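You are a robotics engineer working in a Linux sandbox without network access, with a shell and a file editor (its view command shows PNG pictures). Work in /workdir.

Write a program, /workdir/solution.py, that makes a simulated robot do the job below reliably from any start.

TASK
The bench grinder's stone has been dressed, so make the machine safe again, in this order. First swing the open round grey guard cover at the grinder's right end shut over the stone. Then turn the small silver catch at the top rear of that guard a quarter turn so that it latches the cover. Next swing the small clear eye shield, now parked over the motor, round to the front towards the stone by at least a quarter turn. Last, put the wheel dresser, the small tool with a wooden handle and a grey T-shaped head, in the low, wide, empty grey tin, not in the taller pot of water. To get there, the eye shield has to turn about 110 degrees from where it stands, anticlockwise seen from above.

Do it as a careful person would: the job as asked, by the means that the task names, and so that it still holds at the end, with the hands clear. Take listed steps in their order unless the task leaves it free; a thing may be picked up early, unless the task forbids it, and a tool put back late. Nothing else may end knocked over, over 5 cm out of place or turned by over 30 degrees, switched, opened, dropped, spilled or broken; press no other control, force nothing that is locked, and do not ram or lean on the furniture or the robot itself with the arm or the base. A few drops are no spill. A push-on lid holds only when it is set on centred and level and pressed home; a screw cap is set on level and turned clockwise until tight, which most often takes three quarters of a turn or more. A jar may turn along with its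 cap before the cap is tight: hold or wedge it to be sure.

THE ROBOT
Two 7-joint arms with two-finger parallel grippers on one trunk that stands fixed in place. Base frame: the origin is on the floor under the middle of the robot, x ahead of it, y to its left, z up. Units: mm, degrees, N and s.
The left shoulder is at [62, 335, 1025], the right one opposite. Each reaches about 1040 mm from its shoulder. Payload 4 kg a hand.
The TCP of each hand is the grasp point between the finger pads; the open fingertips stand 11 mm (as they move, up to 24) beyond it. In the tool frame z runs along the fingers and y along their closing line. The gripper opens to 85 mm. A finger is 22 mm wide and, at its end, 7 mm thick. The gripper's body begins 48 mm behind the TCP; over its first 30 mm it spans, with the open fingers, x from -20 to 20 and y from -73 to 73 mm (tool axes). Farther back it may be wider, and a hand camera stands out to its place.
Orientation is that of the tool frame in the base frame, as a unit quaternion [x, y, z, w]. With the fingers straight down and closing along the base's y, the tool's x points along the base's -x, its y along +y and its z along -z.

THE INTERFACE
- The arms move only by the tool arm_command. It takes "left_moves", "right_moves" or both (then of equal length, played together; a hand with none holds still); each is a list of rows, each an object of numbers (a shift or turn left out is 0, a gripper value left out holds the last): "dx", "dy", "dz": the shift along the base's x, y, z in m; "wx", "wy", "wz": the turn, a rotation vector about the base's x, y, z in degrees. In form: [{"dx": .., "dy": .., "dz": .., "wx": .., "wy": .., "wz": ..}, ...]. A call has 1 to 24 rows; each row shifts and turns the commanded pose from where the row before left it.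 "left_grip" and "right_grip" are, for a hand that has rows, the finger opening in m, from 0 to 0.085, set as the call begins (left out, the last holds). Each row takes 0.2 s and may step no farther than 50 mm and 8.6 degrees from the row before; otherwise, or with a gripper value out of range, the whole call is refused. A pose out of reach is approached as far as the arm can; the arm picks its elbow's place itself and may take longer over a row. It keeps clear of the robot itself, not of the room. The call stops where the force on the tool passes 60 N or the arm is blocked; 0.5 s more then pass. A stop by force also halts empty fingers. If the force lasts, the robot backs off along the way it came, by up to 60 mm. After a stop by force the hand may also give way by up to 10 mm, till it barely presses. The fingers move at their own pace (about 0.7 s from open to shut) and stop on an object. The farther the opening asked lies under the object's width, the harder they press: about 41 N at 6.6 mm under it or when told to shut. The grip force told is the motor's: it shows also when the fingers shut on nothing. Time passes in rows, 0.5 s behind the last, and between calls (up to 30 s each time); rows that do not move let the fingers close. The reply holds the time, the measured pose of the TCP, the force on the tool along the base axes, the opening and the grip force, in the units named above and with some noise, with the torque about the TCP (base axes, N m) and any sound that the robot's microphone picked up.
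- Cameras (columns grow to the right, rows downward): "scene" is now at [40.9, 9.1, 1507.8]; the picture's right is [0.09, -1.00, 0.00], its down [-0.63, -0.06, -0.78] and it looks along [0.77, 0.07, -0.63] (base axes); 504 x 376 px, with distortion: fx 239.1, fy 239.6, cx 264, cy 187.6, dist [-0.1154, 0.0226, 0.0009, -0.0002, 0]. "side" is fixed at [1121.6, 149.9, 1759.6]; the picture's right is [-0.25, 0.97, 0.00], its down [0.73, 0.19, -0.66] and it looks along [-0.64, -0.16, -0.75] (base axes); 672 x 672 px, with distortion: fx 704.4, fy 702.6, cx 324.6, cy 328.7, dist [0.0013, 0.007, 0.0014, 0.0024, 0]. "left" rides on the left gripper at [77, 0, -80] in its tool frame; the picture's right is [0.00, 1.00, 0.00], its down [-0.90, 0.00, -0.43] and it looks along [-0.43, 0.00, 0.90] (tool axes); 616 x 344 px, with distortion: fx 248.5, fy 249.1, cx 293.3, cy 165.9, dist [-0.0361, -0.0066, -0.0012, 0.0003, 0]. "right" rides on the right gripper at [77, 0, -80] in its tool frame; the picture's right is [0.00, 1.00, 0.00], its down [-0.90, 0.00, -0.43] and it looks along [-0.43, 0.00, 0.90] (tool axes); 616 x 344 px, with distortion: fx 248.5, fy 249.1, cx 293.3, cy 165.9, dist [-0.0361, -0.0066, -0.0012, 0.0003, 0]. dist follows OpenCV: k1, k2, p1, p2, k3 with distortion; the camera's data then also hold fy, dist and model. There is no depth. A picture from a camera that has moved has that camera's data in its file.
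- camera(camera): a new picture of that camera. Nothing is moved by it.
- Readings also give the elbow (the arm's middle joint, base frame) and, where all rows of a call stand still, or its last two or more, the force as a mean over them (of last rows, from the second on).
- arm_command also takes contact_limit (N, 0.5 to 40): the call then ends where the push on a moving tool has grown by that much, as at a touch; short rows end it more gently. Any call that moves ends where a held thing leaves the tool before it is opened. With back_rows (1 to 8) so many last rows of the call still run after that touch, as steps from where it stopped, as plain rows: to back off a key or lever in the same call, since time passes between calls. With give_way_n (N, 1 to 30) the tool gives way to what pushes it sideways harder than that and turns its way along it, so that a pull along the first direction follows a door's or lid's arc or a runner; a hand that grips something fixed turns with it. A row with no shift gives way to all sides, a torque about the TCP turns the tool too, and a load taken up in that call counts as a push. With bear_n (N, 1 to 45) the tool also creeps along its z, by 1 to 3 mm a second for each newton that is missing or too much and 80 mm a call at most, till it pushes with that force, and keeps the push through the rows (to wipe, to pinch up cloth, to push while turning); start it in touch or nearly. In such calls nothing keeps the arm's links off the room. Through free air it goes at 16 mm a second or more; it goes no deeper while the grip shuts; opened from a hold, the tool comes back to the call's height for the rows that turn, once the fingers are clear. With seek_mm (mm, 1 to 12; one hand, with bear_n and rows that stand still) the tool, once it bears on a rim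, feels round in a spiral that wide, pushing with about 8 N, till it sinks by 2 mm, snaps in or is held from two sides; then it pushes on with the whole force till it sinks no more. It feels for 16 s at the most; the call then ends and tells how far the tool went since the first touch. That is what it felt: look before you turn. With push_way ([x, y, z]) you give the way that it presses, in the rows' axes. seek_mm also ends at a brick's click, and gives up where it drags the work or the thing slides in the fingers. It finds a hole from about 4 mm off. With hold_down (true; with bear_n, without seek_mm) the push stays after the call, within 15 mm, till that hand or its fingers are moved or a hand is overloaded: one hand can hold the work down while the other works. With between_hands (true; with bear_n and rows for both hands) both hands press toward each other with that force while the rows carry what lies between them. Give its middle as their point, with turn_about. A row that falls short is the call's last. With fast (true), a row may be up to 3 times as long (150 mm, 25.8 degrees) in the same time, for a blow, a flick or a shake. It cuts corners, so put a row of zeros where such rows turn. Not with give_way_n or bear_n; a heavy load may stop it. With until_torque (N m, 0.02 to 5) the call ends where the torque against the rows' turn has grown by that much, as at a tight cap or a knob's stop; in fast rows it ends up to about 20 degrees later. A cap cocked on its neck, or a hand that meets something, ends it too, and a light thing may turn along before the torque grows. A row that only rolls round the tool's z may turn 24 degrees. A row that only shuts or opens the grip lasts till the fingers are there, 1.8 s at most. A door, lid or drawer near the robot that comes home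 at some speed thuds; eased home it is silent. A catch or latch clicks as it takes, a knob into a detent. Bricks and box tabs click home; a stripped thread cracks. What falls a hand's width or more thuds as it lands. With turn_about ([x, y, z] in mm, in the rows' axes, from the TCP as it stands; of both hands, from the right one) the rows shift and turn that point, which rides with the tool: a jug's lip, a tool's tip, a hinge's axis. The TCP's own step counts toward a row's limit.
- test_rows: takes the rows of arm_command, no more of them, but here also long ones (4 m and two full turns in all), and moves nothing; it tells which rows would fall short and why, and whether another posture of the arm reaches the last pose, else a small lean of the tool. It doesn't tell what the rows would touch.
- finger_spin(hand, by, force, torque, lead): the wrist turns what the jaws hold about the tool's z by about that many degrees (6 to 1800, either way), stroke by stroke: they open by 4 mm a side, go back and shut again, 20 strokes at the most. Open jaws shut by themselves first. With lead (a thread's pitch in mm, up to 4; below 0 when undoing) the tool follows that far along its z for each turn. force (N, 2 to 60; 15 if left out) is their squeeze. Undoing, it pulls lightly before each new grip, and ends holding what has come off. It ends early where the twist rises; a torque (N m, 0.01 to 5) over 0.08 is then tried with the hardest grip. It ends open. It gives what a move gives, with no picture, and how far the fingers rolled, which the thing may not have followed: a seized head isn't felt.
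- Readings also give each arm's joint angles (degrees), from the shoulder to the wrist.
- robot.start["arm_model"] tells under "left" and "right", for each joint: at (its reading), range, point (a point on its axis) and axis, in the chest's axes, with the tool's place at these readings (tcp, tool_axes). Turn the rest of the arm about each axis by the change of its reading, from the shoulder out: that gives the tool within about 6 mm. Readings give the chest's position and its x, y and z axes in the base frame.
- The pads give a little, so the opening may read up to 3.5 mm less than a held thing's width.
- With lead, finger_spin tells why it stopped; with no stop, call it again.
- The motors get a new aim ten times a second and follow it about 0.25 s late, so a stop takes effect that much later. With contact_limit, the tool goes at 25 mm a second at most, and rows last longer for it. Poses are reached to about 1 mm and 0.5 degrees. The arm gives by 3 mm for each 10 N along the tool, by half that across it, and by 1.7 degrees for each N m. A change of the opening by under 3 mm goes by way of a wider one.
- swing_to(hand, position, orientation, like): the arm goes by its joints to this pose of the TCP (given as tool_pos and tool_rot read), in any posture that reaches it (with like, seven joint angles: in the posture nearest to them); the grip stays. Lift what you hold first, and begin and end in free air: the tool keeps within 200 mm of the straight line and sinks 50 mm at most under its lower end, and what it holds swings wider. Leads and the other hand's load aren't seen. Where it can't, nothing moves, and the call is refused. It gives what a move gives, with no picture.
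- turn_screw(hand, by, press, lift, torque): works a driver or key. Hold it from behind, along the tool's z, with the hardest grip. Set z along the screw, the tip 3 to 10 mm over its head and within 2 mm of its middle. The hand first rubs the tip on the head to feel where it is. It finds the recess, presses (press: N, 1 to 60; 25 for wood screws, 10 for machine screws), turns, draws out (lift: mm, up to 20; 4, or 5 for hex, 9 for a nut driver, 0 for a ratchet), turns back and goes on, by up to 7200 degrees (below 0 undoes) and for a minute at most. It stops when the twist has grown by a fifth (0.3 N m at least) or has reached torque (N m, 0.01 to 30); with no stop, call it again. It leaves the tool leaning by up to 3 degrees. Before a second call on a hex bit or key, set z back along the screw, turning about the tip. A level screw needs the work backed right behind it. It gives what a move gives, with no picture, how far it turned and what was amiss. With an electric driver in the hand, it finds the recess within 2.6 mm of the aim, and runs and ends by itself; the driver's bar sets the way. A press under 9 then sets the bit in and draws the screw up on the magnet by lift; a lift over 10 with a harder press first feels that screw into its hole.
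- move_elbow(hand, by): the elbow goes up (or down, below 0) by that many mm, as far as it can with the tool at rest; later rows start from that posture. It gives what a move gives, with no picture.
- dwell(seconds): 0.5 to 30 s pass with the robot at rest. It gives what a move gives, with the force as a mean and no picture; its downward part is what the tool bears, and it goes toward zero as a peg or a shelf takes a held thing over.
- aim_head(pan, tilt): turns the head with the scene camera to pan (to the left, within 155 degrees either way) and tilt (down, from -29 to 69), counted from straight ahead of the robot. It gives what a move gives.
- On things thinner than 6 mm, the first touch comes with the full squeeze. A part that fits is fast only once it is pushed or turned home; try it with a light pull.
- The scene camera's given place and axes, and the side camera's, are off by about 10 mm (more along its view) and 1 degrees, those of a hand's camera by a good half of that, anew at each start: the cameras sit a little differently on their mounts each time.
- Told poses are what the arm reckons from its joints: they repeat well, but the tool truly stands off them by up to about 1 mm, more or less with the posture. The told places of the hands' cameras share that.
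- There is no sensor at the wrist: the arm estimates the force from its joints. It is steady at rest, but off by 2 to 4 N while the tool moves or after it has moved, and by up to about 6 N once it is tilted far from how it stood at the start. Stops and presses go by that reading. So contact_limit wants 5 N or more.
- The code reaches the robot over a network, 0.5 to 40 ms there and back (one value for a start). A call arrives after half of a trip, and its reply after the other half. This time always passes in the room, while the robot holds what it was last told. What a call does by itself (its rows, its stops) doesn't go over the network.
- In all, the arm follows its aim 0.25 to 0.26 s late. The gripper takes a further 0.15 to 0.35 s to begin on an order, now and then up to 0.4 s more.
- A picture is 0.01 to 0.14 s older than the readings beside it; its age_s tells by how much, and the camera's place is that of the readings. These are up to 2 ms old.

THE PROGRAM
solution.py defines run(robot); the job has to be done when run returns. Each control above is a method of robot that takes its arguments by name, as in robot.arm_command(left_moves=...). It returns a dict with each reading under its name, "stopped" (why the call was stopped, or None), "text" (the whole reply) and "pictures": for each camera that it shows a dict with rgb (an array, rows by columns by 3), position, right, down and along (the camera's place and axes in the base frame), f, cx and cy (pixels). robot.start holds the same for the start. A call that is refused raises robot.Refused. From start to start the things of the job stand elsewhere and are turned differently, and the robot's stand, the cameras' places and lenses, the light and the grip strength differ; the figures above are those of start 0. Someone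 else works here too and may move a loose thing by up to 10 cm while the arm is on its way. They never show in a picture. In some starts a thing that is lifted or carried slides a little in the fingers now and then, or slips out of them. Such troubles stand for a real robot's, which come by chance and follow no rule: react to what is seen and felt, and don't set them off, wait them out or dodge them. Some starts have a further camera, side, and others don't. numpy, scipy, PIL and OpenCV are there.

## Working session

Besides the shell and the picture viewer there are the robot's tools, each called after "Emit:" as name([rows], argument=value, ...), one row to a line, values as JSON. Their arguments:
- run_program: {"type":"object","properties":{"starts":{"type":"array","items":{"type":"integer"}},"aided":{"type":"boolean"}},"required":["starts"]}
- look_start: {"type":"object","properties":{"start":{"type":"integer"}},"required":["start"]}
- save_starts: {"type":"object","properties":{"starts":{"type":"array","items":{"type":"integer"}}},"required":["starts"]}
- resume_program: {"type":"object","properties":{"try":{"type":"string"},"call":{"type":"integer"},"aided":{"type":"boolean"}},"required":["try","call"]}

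Start 0 reads:
time: 0.0
left_tool_pos: [342.1, 156.1, 1209.5]
left_tool_rot: [0.0, 1.0, 0.0, 0.0]
left_force: [0.0, 0.0, 0.0]
left_torque: [0.0, 0.0, 0.0]
left_gripper_width: 85.1
left_grasp_force: 0.0
left_joint angles: [23.9, 3.8, -8.3, 72.6, 0.5, 103.6, 148.0]
left_elbow: [87.0, 324.1, 1444.9]
right_tool_pos: [352.2, -132.9, 1230.6]
right_tool_rot: [0.001, 1.0, 0.0, 0.001]
right_force: [0.0, 0.0, 0.0]
right_torque: [0.0, 0.0, 0.0]
right_gripper_width: 85.1
right_grasp_force: 0.0
right_joint angles: [31.6, 7.4, -2.7, 64.5, 0.4, 108.0, 145.7]
right_elbow: [108.0, -307.0, 1442.0]
chest position: [0.1, 0.2, 1024.8]
chest axes: [[1.0, -0.0002, 0.0], [0.0002, 1.0, 0.0], [0.0, 0.0, 1.0]]
head pan, tilt: [5.4, 39.2]
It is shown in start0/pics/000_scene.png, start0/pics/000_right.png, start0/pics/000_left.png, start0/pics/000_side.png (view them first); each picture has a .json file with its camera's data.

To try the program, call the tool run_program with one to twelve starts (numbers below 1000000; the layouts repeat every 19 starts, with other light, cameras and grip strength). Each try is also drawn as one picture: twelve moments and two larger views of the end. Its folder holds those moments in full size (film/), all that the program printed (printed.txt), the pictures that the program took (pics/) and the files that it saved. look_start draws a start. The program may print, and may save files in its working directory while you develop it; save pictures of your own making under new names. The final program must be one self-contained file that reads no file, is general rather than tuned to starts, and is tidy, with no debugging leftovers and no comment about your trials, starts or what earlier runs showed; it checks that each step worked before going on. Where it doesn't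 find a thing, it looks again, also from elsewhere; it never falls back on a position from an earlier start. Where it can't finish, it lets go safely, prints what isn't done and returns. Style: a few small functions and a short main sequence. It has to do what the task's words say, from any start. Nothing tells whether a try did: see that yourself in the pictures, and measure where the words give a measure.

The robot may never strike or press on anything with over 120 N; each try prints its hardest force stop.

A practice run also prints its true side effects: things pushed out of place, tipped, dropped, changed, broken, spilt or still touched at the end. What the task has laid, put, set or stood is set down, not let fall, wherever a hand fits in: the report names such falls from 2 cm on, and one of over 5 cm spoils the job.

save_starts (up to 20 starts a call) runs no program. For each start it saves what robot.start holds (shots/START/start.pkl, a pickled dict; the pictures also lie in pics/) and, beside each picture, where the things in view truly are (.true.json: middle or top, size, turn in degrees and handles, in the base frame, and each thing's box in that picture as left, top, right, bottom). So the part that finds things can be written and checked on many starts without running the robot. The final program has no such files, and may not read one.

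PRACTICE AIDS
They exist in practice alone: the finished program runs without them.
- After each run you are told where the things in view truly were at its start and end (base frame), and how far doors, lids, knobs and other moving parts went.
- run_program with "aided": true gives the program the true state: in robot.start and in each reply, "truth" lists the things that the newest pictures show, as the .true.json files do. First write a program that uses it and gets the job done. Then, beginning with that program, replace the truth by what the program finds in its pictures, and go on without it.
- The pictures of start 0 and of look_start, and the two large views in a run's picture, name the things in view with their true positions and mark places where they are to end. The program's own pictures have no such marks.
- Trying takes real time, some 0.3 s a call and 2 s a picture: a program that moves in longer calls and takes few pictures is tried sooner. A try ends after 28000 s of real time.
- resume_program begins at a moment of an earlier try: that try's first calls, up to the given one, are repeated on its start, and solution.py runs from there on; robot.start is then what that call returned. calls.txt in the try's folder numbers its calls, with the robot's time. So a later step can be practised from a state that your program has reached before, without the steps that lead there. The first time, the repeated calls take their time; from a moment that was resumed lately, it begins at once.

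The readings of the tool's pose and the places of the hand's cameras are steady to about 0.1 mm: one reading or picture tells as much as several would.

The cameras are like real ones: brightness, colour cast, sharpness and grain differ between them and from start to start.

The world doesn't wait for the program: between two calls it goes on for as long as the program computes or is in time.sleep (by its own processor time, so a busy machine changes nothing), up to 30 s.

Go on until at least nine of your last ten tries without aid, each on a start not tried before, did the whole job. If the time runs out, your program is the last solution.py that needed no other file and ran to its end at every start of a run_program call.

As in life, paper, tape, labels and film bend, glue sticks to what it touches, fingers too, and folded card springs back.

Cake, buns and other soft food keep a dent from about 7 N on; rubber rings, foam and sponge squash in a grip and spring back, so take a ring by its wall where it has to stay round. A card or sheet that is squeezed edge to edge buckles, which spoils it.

```bash
cd /workdir; ls -laR . | head -50; cat start0/pics/*.json; nproc; free -g; python3 -c "import cv2, scipy, numpy; print(cv2.__version__, scipy.__version__, numpy.__version__)"; pip list 2>/dev/null
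```

```text
.:
total 16
drwxr-xr-x  4 agent agent 4096 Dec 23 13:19 .
drwxr-xr-x 22 root  root  4096 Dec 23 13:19 ..
drwxr-xr-x  2 agent agent 4096 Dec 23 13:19 pics
drwxr-xr-x  3 agent agent 4096 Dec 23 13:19 start0

./pics:
total 8
drwxr-xr-x 2 agent agent 4096 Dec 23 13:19 .
drwxr-xr-x 4 agent agent 4096 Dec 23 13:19 ..

./start0:
total 12
drwxr-xr-x 3 agent agent 4096 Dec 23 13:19 .
drwxr-xr-x 4 agent agent 4096 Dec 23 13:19 ..
drwxr-xr-x 2 agent agent 4096 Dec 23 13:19 pics

./start0/pics:
total 1628
drwxr-xr-x 2 agent agent   4096 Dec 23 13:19 .
drwxr-xr-x 3 agent agent   4096 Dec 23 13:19 ..
-rw-r--r-- 1 agent agent    274 Jan  1  1970 000_left.json
-rw-r--r-- 1 agent agent 342433 Jan  1  1970 000_left.png
-rw-r--r-- 1 agent agent    275 Jan  1  1970 000_right.json
-rw-r--r-- 1 agent agent 296916 Jan  1  1970 000_right.png
-rw-r--r-- 1 agent agent    272 Jan  1  1970 000_scene.json
-rw-r--r-- 1 agent agent 318531 Jan  1  1970 000_scene.png
-rw-r--r-- 1 agent agent    272 Jan  1  1970 000_side.json
-rw-r--r-- 1 agent agent 678264 Jan  1  1970 000_side.png
{"position": [264.1, 156.4, 1290.3], "right": [0.0017, 1.0, -0.0003], "down": [0.9028, -0.0014, 0.4302], "along": [0.4302, -0.001, -0.9028], "f": 248.5, "cx": 293.3, "cy": 165.9, "fy": 249.1, "dist": [-0.0361, -0.0066, -0.0012, 0.0003, 0], "model": "radial", "age_s": 0.035}{"position": [274.9, -132.7, 1309.5], "right": [0.0035, 1.0, 0.0003], "down": [0.9021, -0.0033, 0.4317], "along": [0.4317, -0.0012, -0.9021], "f": 248.5, "cx": 293.3, "cy": 165.9, "fy": 249.1, "dist": [-0.0361, -0.0066, -0.0012, 0.0003, 0], "model": "radial", "age_s": 0.032}{"position": [40.9, 9.1, 1507.8], "right": [0.0942, -0.9956, 0.0], "down": [-0.6288, -0.0595, -0.7753], "along": [0.7719, 0.0731, -0.6316], "f": 239.1, "cx": 264.0, "cy": 187.6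, "fy": 239.6, "dist": [-0.1154, 0.0226, 0.0009, -0.0002, 0], "model": "radial", "age_s": 0.055}{"position": [1121.6, 149.9, 1759.6], "right": [-0.2475, 0.9689, 0.0], "down": [0.7287, 0.1861, -0.659], "along": [-0.6385, -0.1631, -0.7521], "f": 704.4, "cx": 324.6, "cy": 328.7, "fy": 702.6, "dist": [0.0013, 0.007, 0.0014, 0.0024, 0], "model": "radial", "age_s": 0.033}2
               total        used        free      shared  buff/cache   available
Mem:               3           0           3           0           0           3
Swap:              0           0           0
4.12.0 1.16.1 2.3.5
```

View /workdir/start0/pics/000_scene.png

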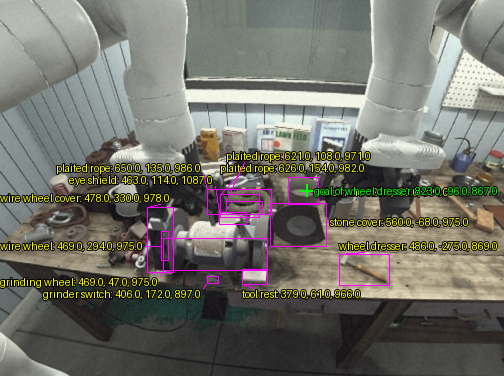

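View /workdir/start0/pics/000_side.png

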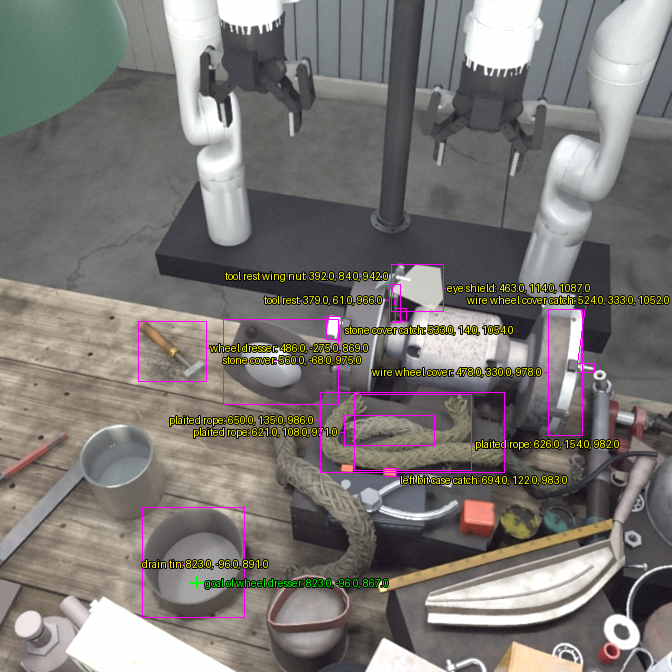

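View /workdir/start0/pics/000_right.png

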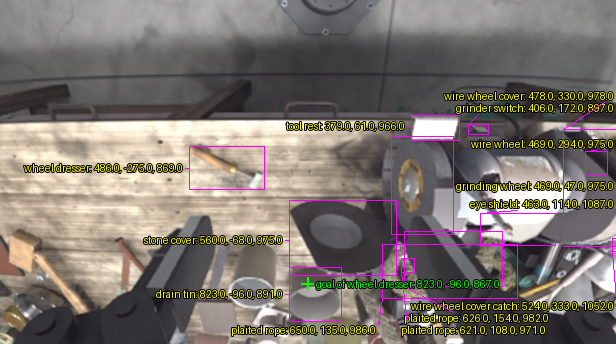

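View /workdir/start0/pics/000_left.png

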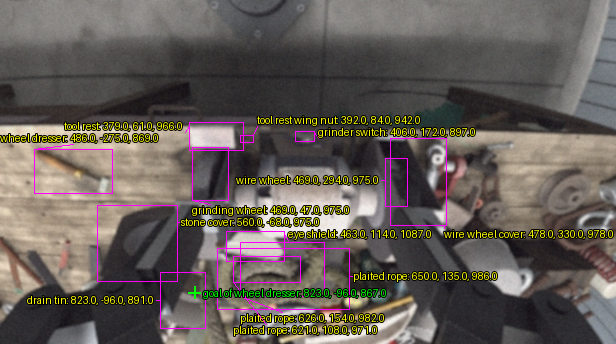

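Emit:
save_starts(starts=[0,1,2,3,4,5,6,7,8,9,10,11,12,13,14,15,16,17,18,19])

```text
shots/0: start.pkl, pics/000_scene.true.json, pics/000_right.true.json, pics/000_left.true.json, pics/000_side.true.json
shots/1: start.pkl, pics/000_scene.true.json, pics/000_right.true.json, pics/000_left.true.json, pics/000_side.true.json
shots/2: start.pkl, pics/000_scene.true.json, pics/000_right.true.json, pics/000_left.true.json, pics/000_side.true.json
shots/3: start.pkl, pics/000_scene.true.json, pics/000_right.true.json, pics/000_left.true.json, pics/000_side.true.json
shots/4: start.pkl, pics/000_scene.true.json, pics/000_right.true.json, pics/000_left.true.json, pics/000_side.true.json
shots/5: start.pkl, pics/000_scene.true.json, pics/000_right.true.json, pics/000_left.true.json, pics/000_side.true.json
shots/6: start.pkl, pics/000_scene.true.json, pics/000_right.true.json, pics/000_left.true.json, pics/000_side.true.json
shots/7: start.pkl, pics/000_scene.true.json, pics/000_right.true.json, pics/000_left.true.json, pics/000_side.true.json
shots/8: start.pkl, pics/000_scene.true.json, pics/000_right.true.json, pics/000_left.true.json, pics/000_side.true.json
shots/9: start.pkl, pics/000_scene.true.json, pics/000_right.true.json, pics/000_left.true.json, pics/000_side.true.json
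shots/10: start.pkl, pics/000_scene.true.json, pics/000_right.true.json, pics/000_left.true.json, pics/000_side.true.json
shots/11: start.pkl, pics/000_scene.true.json, pics/000_right.true.json, pics/000_left.true.json, pics/000_side.true.json
shots/12: start.pkl, pics/000_scene.true.json, pics/000_right.true.json, pics/000_left.true.json, pics/000_side.true.json
shots/13: start.pkl, pics/000_scene.true.json, pics/000_right.true.json, pics/000_left.true.json, pics/000_side.true.json
shots/14: start.pkl, pics/000_scene.true.json, pics/000_right.true.json, pics/000_left.true.json, pics/000_side.true.json
shots/15: start.pkl, pics/000_scene.true.json, pics/000_right.true.json, pics/000_left.true.json, pics/000_side.true.json
shots/16: start.pkl, pics/000_scene.true.json, pics/000_right.true.json, pics/000_left.true.json, pics/000_side.true.json
shots/17: start.pkl, pics/000_scene.true.json, pics/000_right.true.json, pics/000_left.true.json, pics/000_side.true.json
shots/18: start.pkl, pics/000_scene.true.json, pics/000_right.true.json, pics/000_left.true.json, pics/000_side.true.json
shots/19: start.pkl, pics/000_scene.true.json, pics/000_right.true.json, pics/000_left.true.json, pics/000_side.true.json
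```

```bash
cd /workdir; ls shots/0/pics; cat shots/0/pics/000_side.true.json; echo; cat shots/0/pics/000_right.true.json; python3 -c "
import pickle
d=pickle.load(open('shots/0/start.pkl','rb'))
for k,v in d.items():
    if k=='pictures':
        for c,p in v.items(): print(c,{a:(b if a!='rgb' else b.shape) for a,b in p.items()})
    else: print(k,repr(v))
"
```

```text
000_left.json
000_left.png
000_left.true.json
000_right.json
000_right.png
000_right.true.json
000_scene.json
000_scene.png
000_scene.true.json
000_side.json
000_side.png
000_side.true.json
{"time_s": 0.0, "things": [{"name": "stone cover", "centre": [560.0, -68.0, 975.0], "handles": [[564.0, -93.0, 1047.0]], "moves": "turns", "axis": [0.0, 0.0, 1.0], "pivot": [563.0, 21.0, 975.0], "now": 85.0, "shut_open": [0.0, 85.0], "box": [223, 319, 338, 404]}, {"name": "stone cover catch", "centre": [533.0, 14.0, 1054.0], "handles": [[531.0, 10.0, 1055.0]], "moves": "turns", "axis": [0.0, -1.0, 0.0], "pivot": [527.0, 20.0, 1058.0], "now": 90.0, "shut_open": [0.0, 90.0], "box": [326, 316, 341, 339]}, {"name": "eye shield", "centre": [463.0, 114.0, 1087.0], "handles": [[455.0, 141.0, 1089.0]], "moves": "turns", "axis": [0.0, 0.0, 1.0], "pivot": [456.0, 84.0, 1088.0], "now": 0.0, "shut_open": [0.0, 125.0], "box": [391, 264, 443, 311]}, {"name": "wheel dresser", "centre": [486.0, -275.0, 869.0], "size": [142.0, 36.0, 18.0], "yaw": 60.0, "tilt": 0, "foot_top_z": [860.0, 878.0], "box": [138, 321, 206, 381]}, {"name": "drain tin", "centre": [823.0, -96.0, 891.0], "size": [124.0, 121.0, 62.0], "yaw": -90.0, "tilt": 0, "foot_top_z": [860.0, 922.0], "box": [142, 507, 244, 617]}, {"name": "tool rest", "centre": [379.0, 61.0, 966.0], "handles": [[366.0, 49.0, 974.0]], "moves": "slides", "axis": [-1.0, 0.0, 0.0], "now": 0.0,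 "shut_open": [0.0, 16.0], "box": [389, 284, 400, 322]}, {"name": "tool rest wing nut", "centre": [392.0, 84.0, 942.0], "handles": [[392.0, 87.0, 942.0]], "moves": "turns", "axis": [0.0, 1.0, 0.0], "pivot": [392.0, 78.0, 942.0], "now": 0.0, "shut_open": [0.0, 180.0], "box": [395, 308, 406, 321]}, {"name": "grinding wheel", "centre": [469.0, 47.0, 975.0], "moves": "turns", "axis": [0.0, -1.0, 0.0], "pivot": [469.0, 170.0, 975.0], "now": 0.0, "shut_open": [0.0, 360.0]}, {"name": "wire wheel cover catch", "centre": [524.0, 333.0, 1052.0], "handles": [[525.0, 338.0, 1054.0]], "moves": "turns", "axis": [0.0, -1.0, 0.0], "pivot": [527.0, 328.0, 1058.0], "now": 0.0, "shut_open": [0.0, 90.0], "box": [577, 363, 594, 372]}, {"name": "wire wheel", "centre": [469.0, 294.0, 975.0], "moves": "turns", "axis": [0.0, -1.0, 0.0], "pivot": [469.0, 294.0, 975.0], "now": 0.0, "shut_open": [0.0, 360.0]}, {"name": "grinder switch", "centre": [406.0, 172.0, 897.0], "moves": "turns", "axis": [0.3, 0.0, 0.95], "pivot": [407.0, 172.0, 895.0], "now": -13.0, "shut_open": [-13.0, 13.0]}, {"name": "wire wheel cover", "centre": [478.0, 330.0, 978.0], "handles": [[447.0, 327.0, 1060.0]], "moves": "turns", "axis": [0.0, 0.0, -1.0], "pivot": [563.0, 326.0, 975.0], "now": 0.0, "shut_open": [0.0, 85.0], "box": [548, 309, 582, 435]}, {"name": "plaited rope", "centre": [626.0, 154.0, 982.0], "corners": [[673.0, 76.0, 974.0], [601.0, 202.0, 976.0], [569.0, 187.0, 988.0], [673.0, 76.0, 974.0]], "top_z": 994.0, "box": [354, 394, 471, 470]}, {"name": "plaited rope", "centre": [621.0, 108.0, 971.0], "corners": [[638.0, 63.0, 971.0], [626.0, 156.0, 971.0], [626.0, 156.0, 971.0], [638.0, 63.0, 971.0]], "top_z": 971.0, "box": [344, 415, 434, 445]}, {"name": "plaited rope", "centre": [650.0, 135.0, 986.0], "corners":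 [[646.0, 238.0, 1003.0], [640.0, 246.0, 991.0], [588.0, 60.0, 971.0], [674.0, 43.0, 983.0]], "top_z": 1008.0, "box": [320, 392, 504, 472]}, {"name": "left bit case catch", "centre": [694.0, 122.0, 983.0], "handles": [[692.0, 121.0, 971.0]], "moves": "turns", "axis": [-0.14, 0.99, 0.0], "pivot": [696.0, 122.0, 993.0], "now": -0.0, "shut_open": [0.0, 70.0], "box": [383, 468, 396, 476]}]}
{"time_s": 0.0, "things": [{"name": "stone cover", "centre": [560.0, -68.0, 975.0], "handles": [[564.0, -93.0, 1047.0]], "moves": "turns", "axis": [0.0, 0.0, 1.0], "pivot": [563.0, 21.0, 975.0], "now": 85.0, "shut_open": [0.0, 85.0], "box": [289, 200, 396, 275]}, {"name": "stone cover catch", "centre": [533.0, 14.0, 1054.0], "handles": [[531.0, 10.0, 1055.0]], "moves": "turns", "axis": [0.0, -1.0, 0.0], "pivot": [527.0, 20.0, 1058.0], "now": 90.0, "shut_open": [0.0, 90.0]}, {"name": "eye shield", "centre": [463.0, 114.0, 1087.0], "handles": [[455.0, 141.0, 1089.0]], "moves": "turns", "axis": [0.0, 0.0, 1.0], "pivot": [456.0, 84.0, 1088.0], "now": 0.0, "shut_open": [0.0, 125.0], "box": [480, 213, 555, 245]}, {"name": "wheel dresser", "centre": [486.0, -275.0, 869.0], "size": [142.0, 36.0, 18.0], "yaw": 60.0, "tilt": 0, "foot_top_z": [860.0, 878.0], "box": [189, 146, 264, 189]}, {"name": "drain tin", "centre": [823.0, -96.0, 891.0], "size": [124.0, 121.0, 62.0], "yaw": -90.0, "tilt": 0, "foot_top_z": [860.0, 922.0], "box": [289, 267, 341, 321]}, {"name": "tool rest", "centre": [379.0, 61.0, 966.0], "handles": [[366.0, 49.0, 974.0]], "moves": "slides", "axis": [-1.0, 0.0, 0.0], "now": 0.0, "shut_open": [0.0, 16.0], "box": [411, 115, 459, 140]}, {"name": "tool rest wing nut", "centre": [392.0, 84.0, 942.0], "handles": [[392.0, 87.0, 942.0]], "moves": "turns", "axis": [0.0, 1.0, 0.0], "pivot":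 [392.0, 78.0, 942.0], "now": 0.0, "shut_open": [0.0, 180.0]}, {"name": "grinding wheel", "centre": [469.0, 47.0, 975.0], "moves": "turns", "axis": [0.0, -1.0, 0.0], "pivot": [469.0, 170.0, 975.0], "now": 0.0, "shut_open": [0.0, 360.0], "box": [391, 136, 453, 234]}, {"name": "wire wheel cover catch", "centre": [524.0, 333.0, 1052.0], "handles": [[525.0, 338.0, 1054.0]], "moves": "turns", "axis": [0.0, -1.0, 0.0], "pivot": [527.0, 328.0, 1058.0], "now": 0.0, "shut_open": [0.0, 90.0], "box": [612, 238, 624, 251]}, {"name": "wire wheel", "centre": [469.0, 294.0, 975.0], "moves": "turns", "axis": [0.0, -1.0, 0.0], "pivot": [469.0, 294.0, 975.0], "now": 0.0, "shut_open": [0.0, 360.0], "box": [585, 151, 607, 174]}, {"name": "grinder switch", "centre": [406.0, 172.0, 897.0], "moves": "turns", "axis": [0.3, 0.0, 0.95], "pivot": [407.0, 172.0, 895.0], "now": -13.0, "shut_open": [-13.0, 13.0], "box": [468, 124, 488, 134]}, {"name": "wire wheel cover", "centre": [478.0, 330.0, 978.0], "handles": [[447.0, 327.0, 1060.0]], "moves": "turns", "axis": [0.0, 0.0, -1.0], "pivot": [563.0, 326.0, 975.0], "now": 0.0, "shut_open": [0.0, 85.0], "box": [563, 129, 646, 246]}, {"name": "plaited rope", "centre": [626.0, 154.0, 982.0], "corners": [[673.0, 76.0, 974.0], [601.0, 202.0, 976.0], [569.0, 187.0, 988.0], [673.0, 76.0, 974.0]], "top_z": 994.0, "box": [404, 231, 502, 286]}, {"name": "plaited rope", "centre": [621.0, 108.0, 971.0], "corners": [[638.0, 63.0, 971.0], [626.0, 156.0, 971.0], [626.0, 156.0, 971.0], [638.0, 63.0, 971.0]], "top_z": 971.0, "box": [401, 258, 414, 272]}, {"name": "plaited rope", "centre": [650.0, 135.0, 986.0], "corners": [[646.0, 238.0, 1003.0], [640.0, 246.0, 991.0], [588.0, 60.0, 971.0], [674.0, 43.0, 983.0]], "top_z": 1008.0, "box": [382, 244, 517, 298]}, {"name":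 "left bit case catch", "centre": [694.0, 122.0, 983.0], "handles": [[692.0, 121.0, 971.0]], "moves": "turns", "axis": [-0.14, 0.99, 0.0], "pivot": [696.0, 122.0, 993.0], "now": -0.0, "shut_open": [0.0, 70.0]}]}stopped None
text 'time: 0.0\nleft_tool_pos: [342.1, 156.1, 1209.5]\nleft_tool_rot: [0.0, 1.0, 0.0, 0.0]\nleft_force: [0.0, 0.0, 0.0]\nleft_torque: [0.0, 0.0, 0.0]\nleft_gripper_width: 85.1\nleft_grasp_force: 0.0\nleft_joint angles: [23.9, 3.8, -8.3, 72.6, 0.5, 103.6, 148.0]\nleft_elbow: [87.0, 324.1, 1444.9]\nright_tool_pos: [352.2, -132.9, 1230.6]\nright_tool_rot: [0.001, 1.0, 0.0, 0.001]\nright_force: [0.0, 0.0, 0.0]\nright_torque: [0.0, 0.0, 0.0]\nright_gripper_width: 85.1\nright_grasp_force: 0.0\nright_joint angles: [31.6, 7.4, -2.7, 64.5, 0.4, 108.0, 145.7]\nright_elbow: [108.0, -307.0, 1442.0]\nchest position: [0.1, 0.2, 1024.8]\nchest axes: [[1.0, -0.0002, 0.0], [0.0002, 1.0, 0.0], [0.0, 0.0, 1.0]]\nhead pan, tilt: [5.4, 39.2]'
time 0.0
left_tool_pos [342.1, 156.1, 1209.5]
left_tool_rot [0.0, 1.0, 0.0, 0.0]
left_force [0.0, 0.0, 0.0]
left_torque [0.0, 0.0, 0.0]
left_gripper_width 85.1
left_grasp_force 0.0
left_joint angles [23.9, 3.8, -8.3, 72.6, 0.5, 103.6, 148.0]
left_elbow [87.0, 324.1, 1444.9]
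right_tool_pos [352.2, -132.9, 1230.6]
right_tool_rot [0.001, 1.0, 0.0, 0.001]
right_force [0.0, 0.0, 0.0]
right_torque [0.0, 0.0, 0.0]
right_gripper_width 85.1
right_grasp_force 0.0
right_joint angles [31.6, 7.4, -2.7, 64.5, 0.4, 108.0, 145.7]
right_elbow [108.0, -307.0, 1442.0]
chest position [0.1, 0.2, 1024.8]
chest axes [[1.0, -0.0002, 0.0], [0.0002, 1.0, 0.0], [0.0, 0.0, 1.0]]
head pan, tilt [5.4, 39.2]
scene {'position': array([  40.9,    9.1, 1507.8]), 'right': array([ 0.0942, -0.9956,  0.    ]), 'down': array([-0.6288, -0.0595, -0.7753]), 'along': array([ 0.7719,  0.0731, -0.6316]), 'f': 239.1, 'cx': 264.0, 'cy': 187.6, 'fy': 239.6, 'dist': array([-0.1154,  0.0226,  0.0009, -0.0002,  0.    ]), 'model': 'radial', 'age_s': 0.055, 'rgb': (376, 504, 3)}
right {'position': array([ 274.9, -132.7, 1309.5]), 'right': array([3.5e-03, 1.0e+00, 3.0e-04]), 'down': array([ 0.9021, -0.0033,  0.4317]), 'along': array([ 0.4317, -0.0012, -0.9021]), 'f': 248.5, 'cx': 293.3, 'cy': 165.9, 'fy': 249.1, 'dist': array([-0.0361, -0.0066, -0.0012,  0.0003,  0.    ]), 'model': 'radial', 'age_s': 0.032, 'rgb': (344, 616, 3)}
left {'position': array([ 264.1,  156.4, 1290.3]), 'right': array([ 1.7e-03,  1.0e+00, -3.0e-04]), 'down': array([ 0.9028, -0.0014,  0.4302]), 'along': array([ 0.4302, -0.001 , -0.9028]), 'f': 248.5, 'cx': 293.3, 'cy': 165.9, 'fy': 249.1, 'dist': array([-0.0361, -0.0066, -0.0012,  0.0003,  0.    ]), 'model': 'radial', 'age_s': 0.035, 'rgb': (344, 616, 3)}
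side {'position': array([1121.6,  149.9, 1759.6]), 'right': array([-0.2475,  0.9689,  0.    ]), 'down': array([ 0.7287,  0.1861, -0.659 ]), 'along': array([-0.6385, -0.1631, -0.7521]), 'f': 704.4, 'cx': 324.6, 'cy': 328.7, 'fy': 702.6, 'dist': array([0.0013, 0.007 , 0.0014, 0.0024, 0.    ]), 'model': 'radial', 'age_s': 0.033, 'rgb': (672, 672, 3)}
arm_model {'left': {'at': [23.93, 3.79, -8.27, 72.6, 0.54, 103.65, 147.98], 'range': [[-175.0, 175.0], [-126.0, 126.0], [-175.0, 175.0], [2.0, 145.0], [-175.0, 175.0], [-117.0, 117.0], [-175.0, 175.0]], 'point': [[60.0, 330.0, -128.4], [62.2, 334.9, 0.0], [77.5, 335.1, 209.9], [86.8, 324.1, 419.9], [255.1, 211.2, 469.1], [342.2, 156.4, 494.1], [342.1, 156.2, 326.7]], 'axis': [[0.0, 0.0, -1.0], [0.4055, 0.9141, 0.0], [0.0604, -0.0268, 0.9978], [0.5326, 0.8463, -0.0095], [0.8237, -0.5156, 0.2359], [0.5307, 0.8476, -0.0003], [-0.0002, -0.0002, -1.0]], 'slides': [False, False, False, False, False, False, False], 'tcp': [342.1, 156.2, 184.6], 'tool_axes': [[-1.0, 0.0005, 0.0002], [0.0005, 1.0, -0.0002], [-0.0002, -0.0002, -1.0]]}, 'right': {'at': [31.63, 7.35, -2.71, 64.52, 0.38, 108.04, 145.68], 'range': [[-175.0, 175.0], [-126.0, 126.0], [-175.0, 175.0], [2.0, 145.0], [-175.0, 175.0], [-117.0, 117.0], [-175.0, 175.0]], 'point': [[60.0, -330.0, -128.4], [62.8, -334.6, 0.0], [89.1, -325.9, 208.6], [108.4, -306.5, 417.3], [268.7, -189.9, 482.2], [351.8, -133.2, 515.2], [352.0, -132.9, 347.7]], 'axis': [[0.0, 0.0, 1.0], [-0.5244, 0.8515, 0.0], [-0.109, -0.0671, -0.9918], [-0.5637, 0.826, 0.006], [-0.786, -0.5342, -0.3112], [-0.562, 0.8271, -0.0002], [-0.0014, -0.0007, 1.0]], 'slides': [False, False, False, False, False, False, False], 'tcp': [352.2, -132.8, 205.7], 'tool_axes': [[-1.0, 0.0022, -0.0014], [0.0022, 1.0, 0.0007], [0.0014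, 0.0007, -1.0]]}}
```

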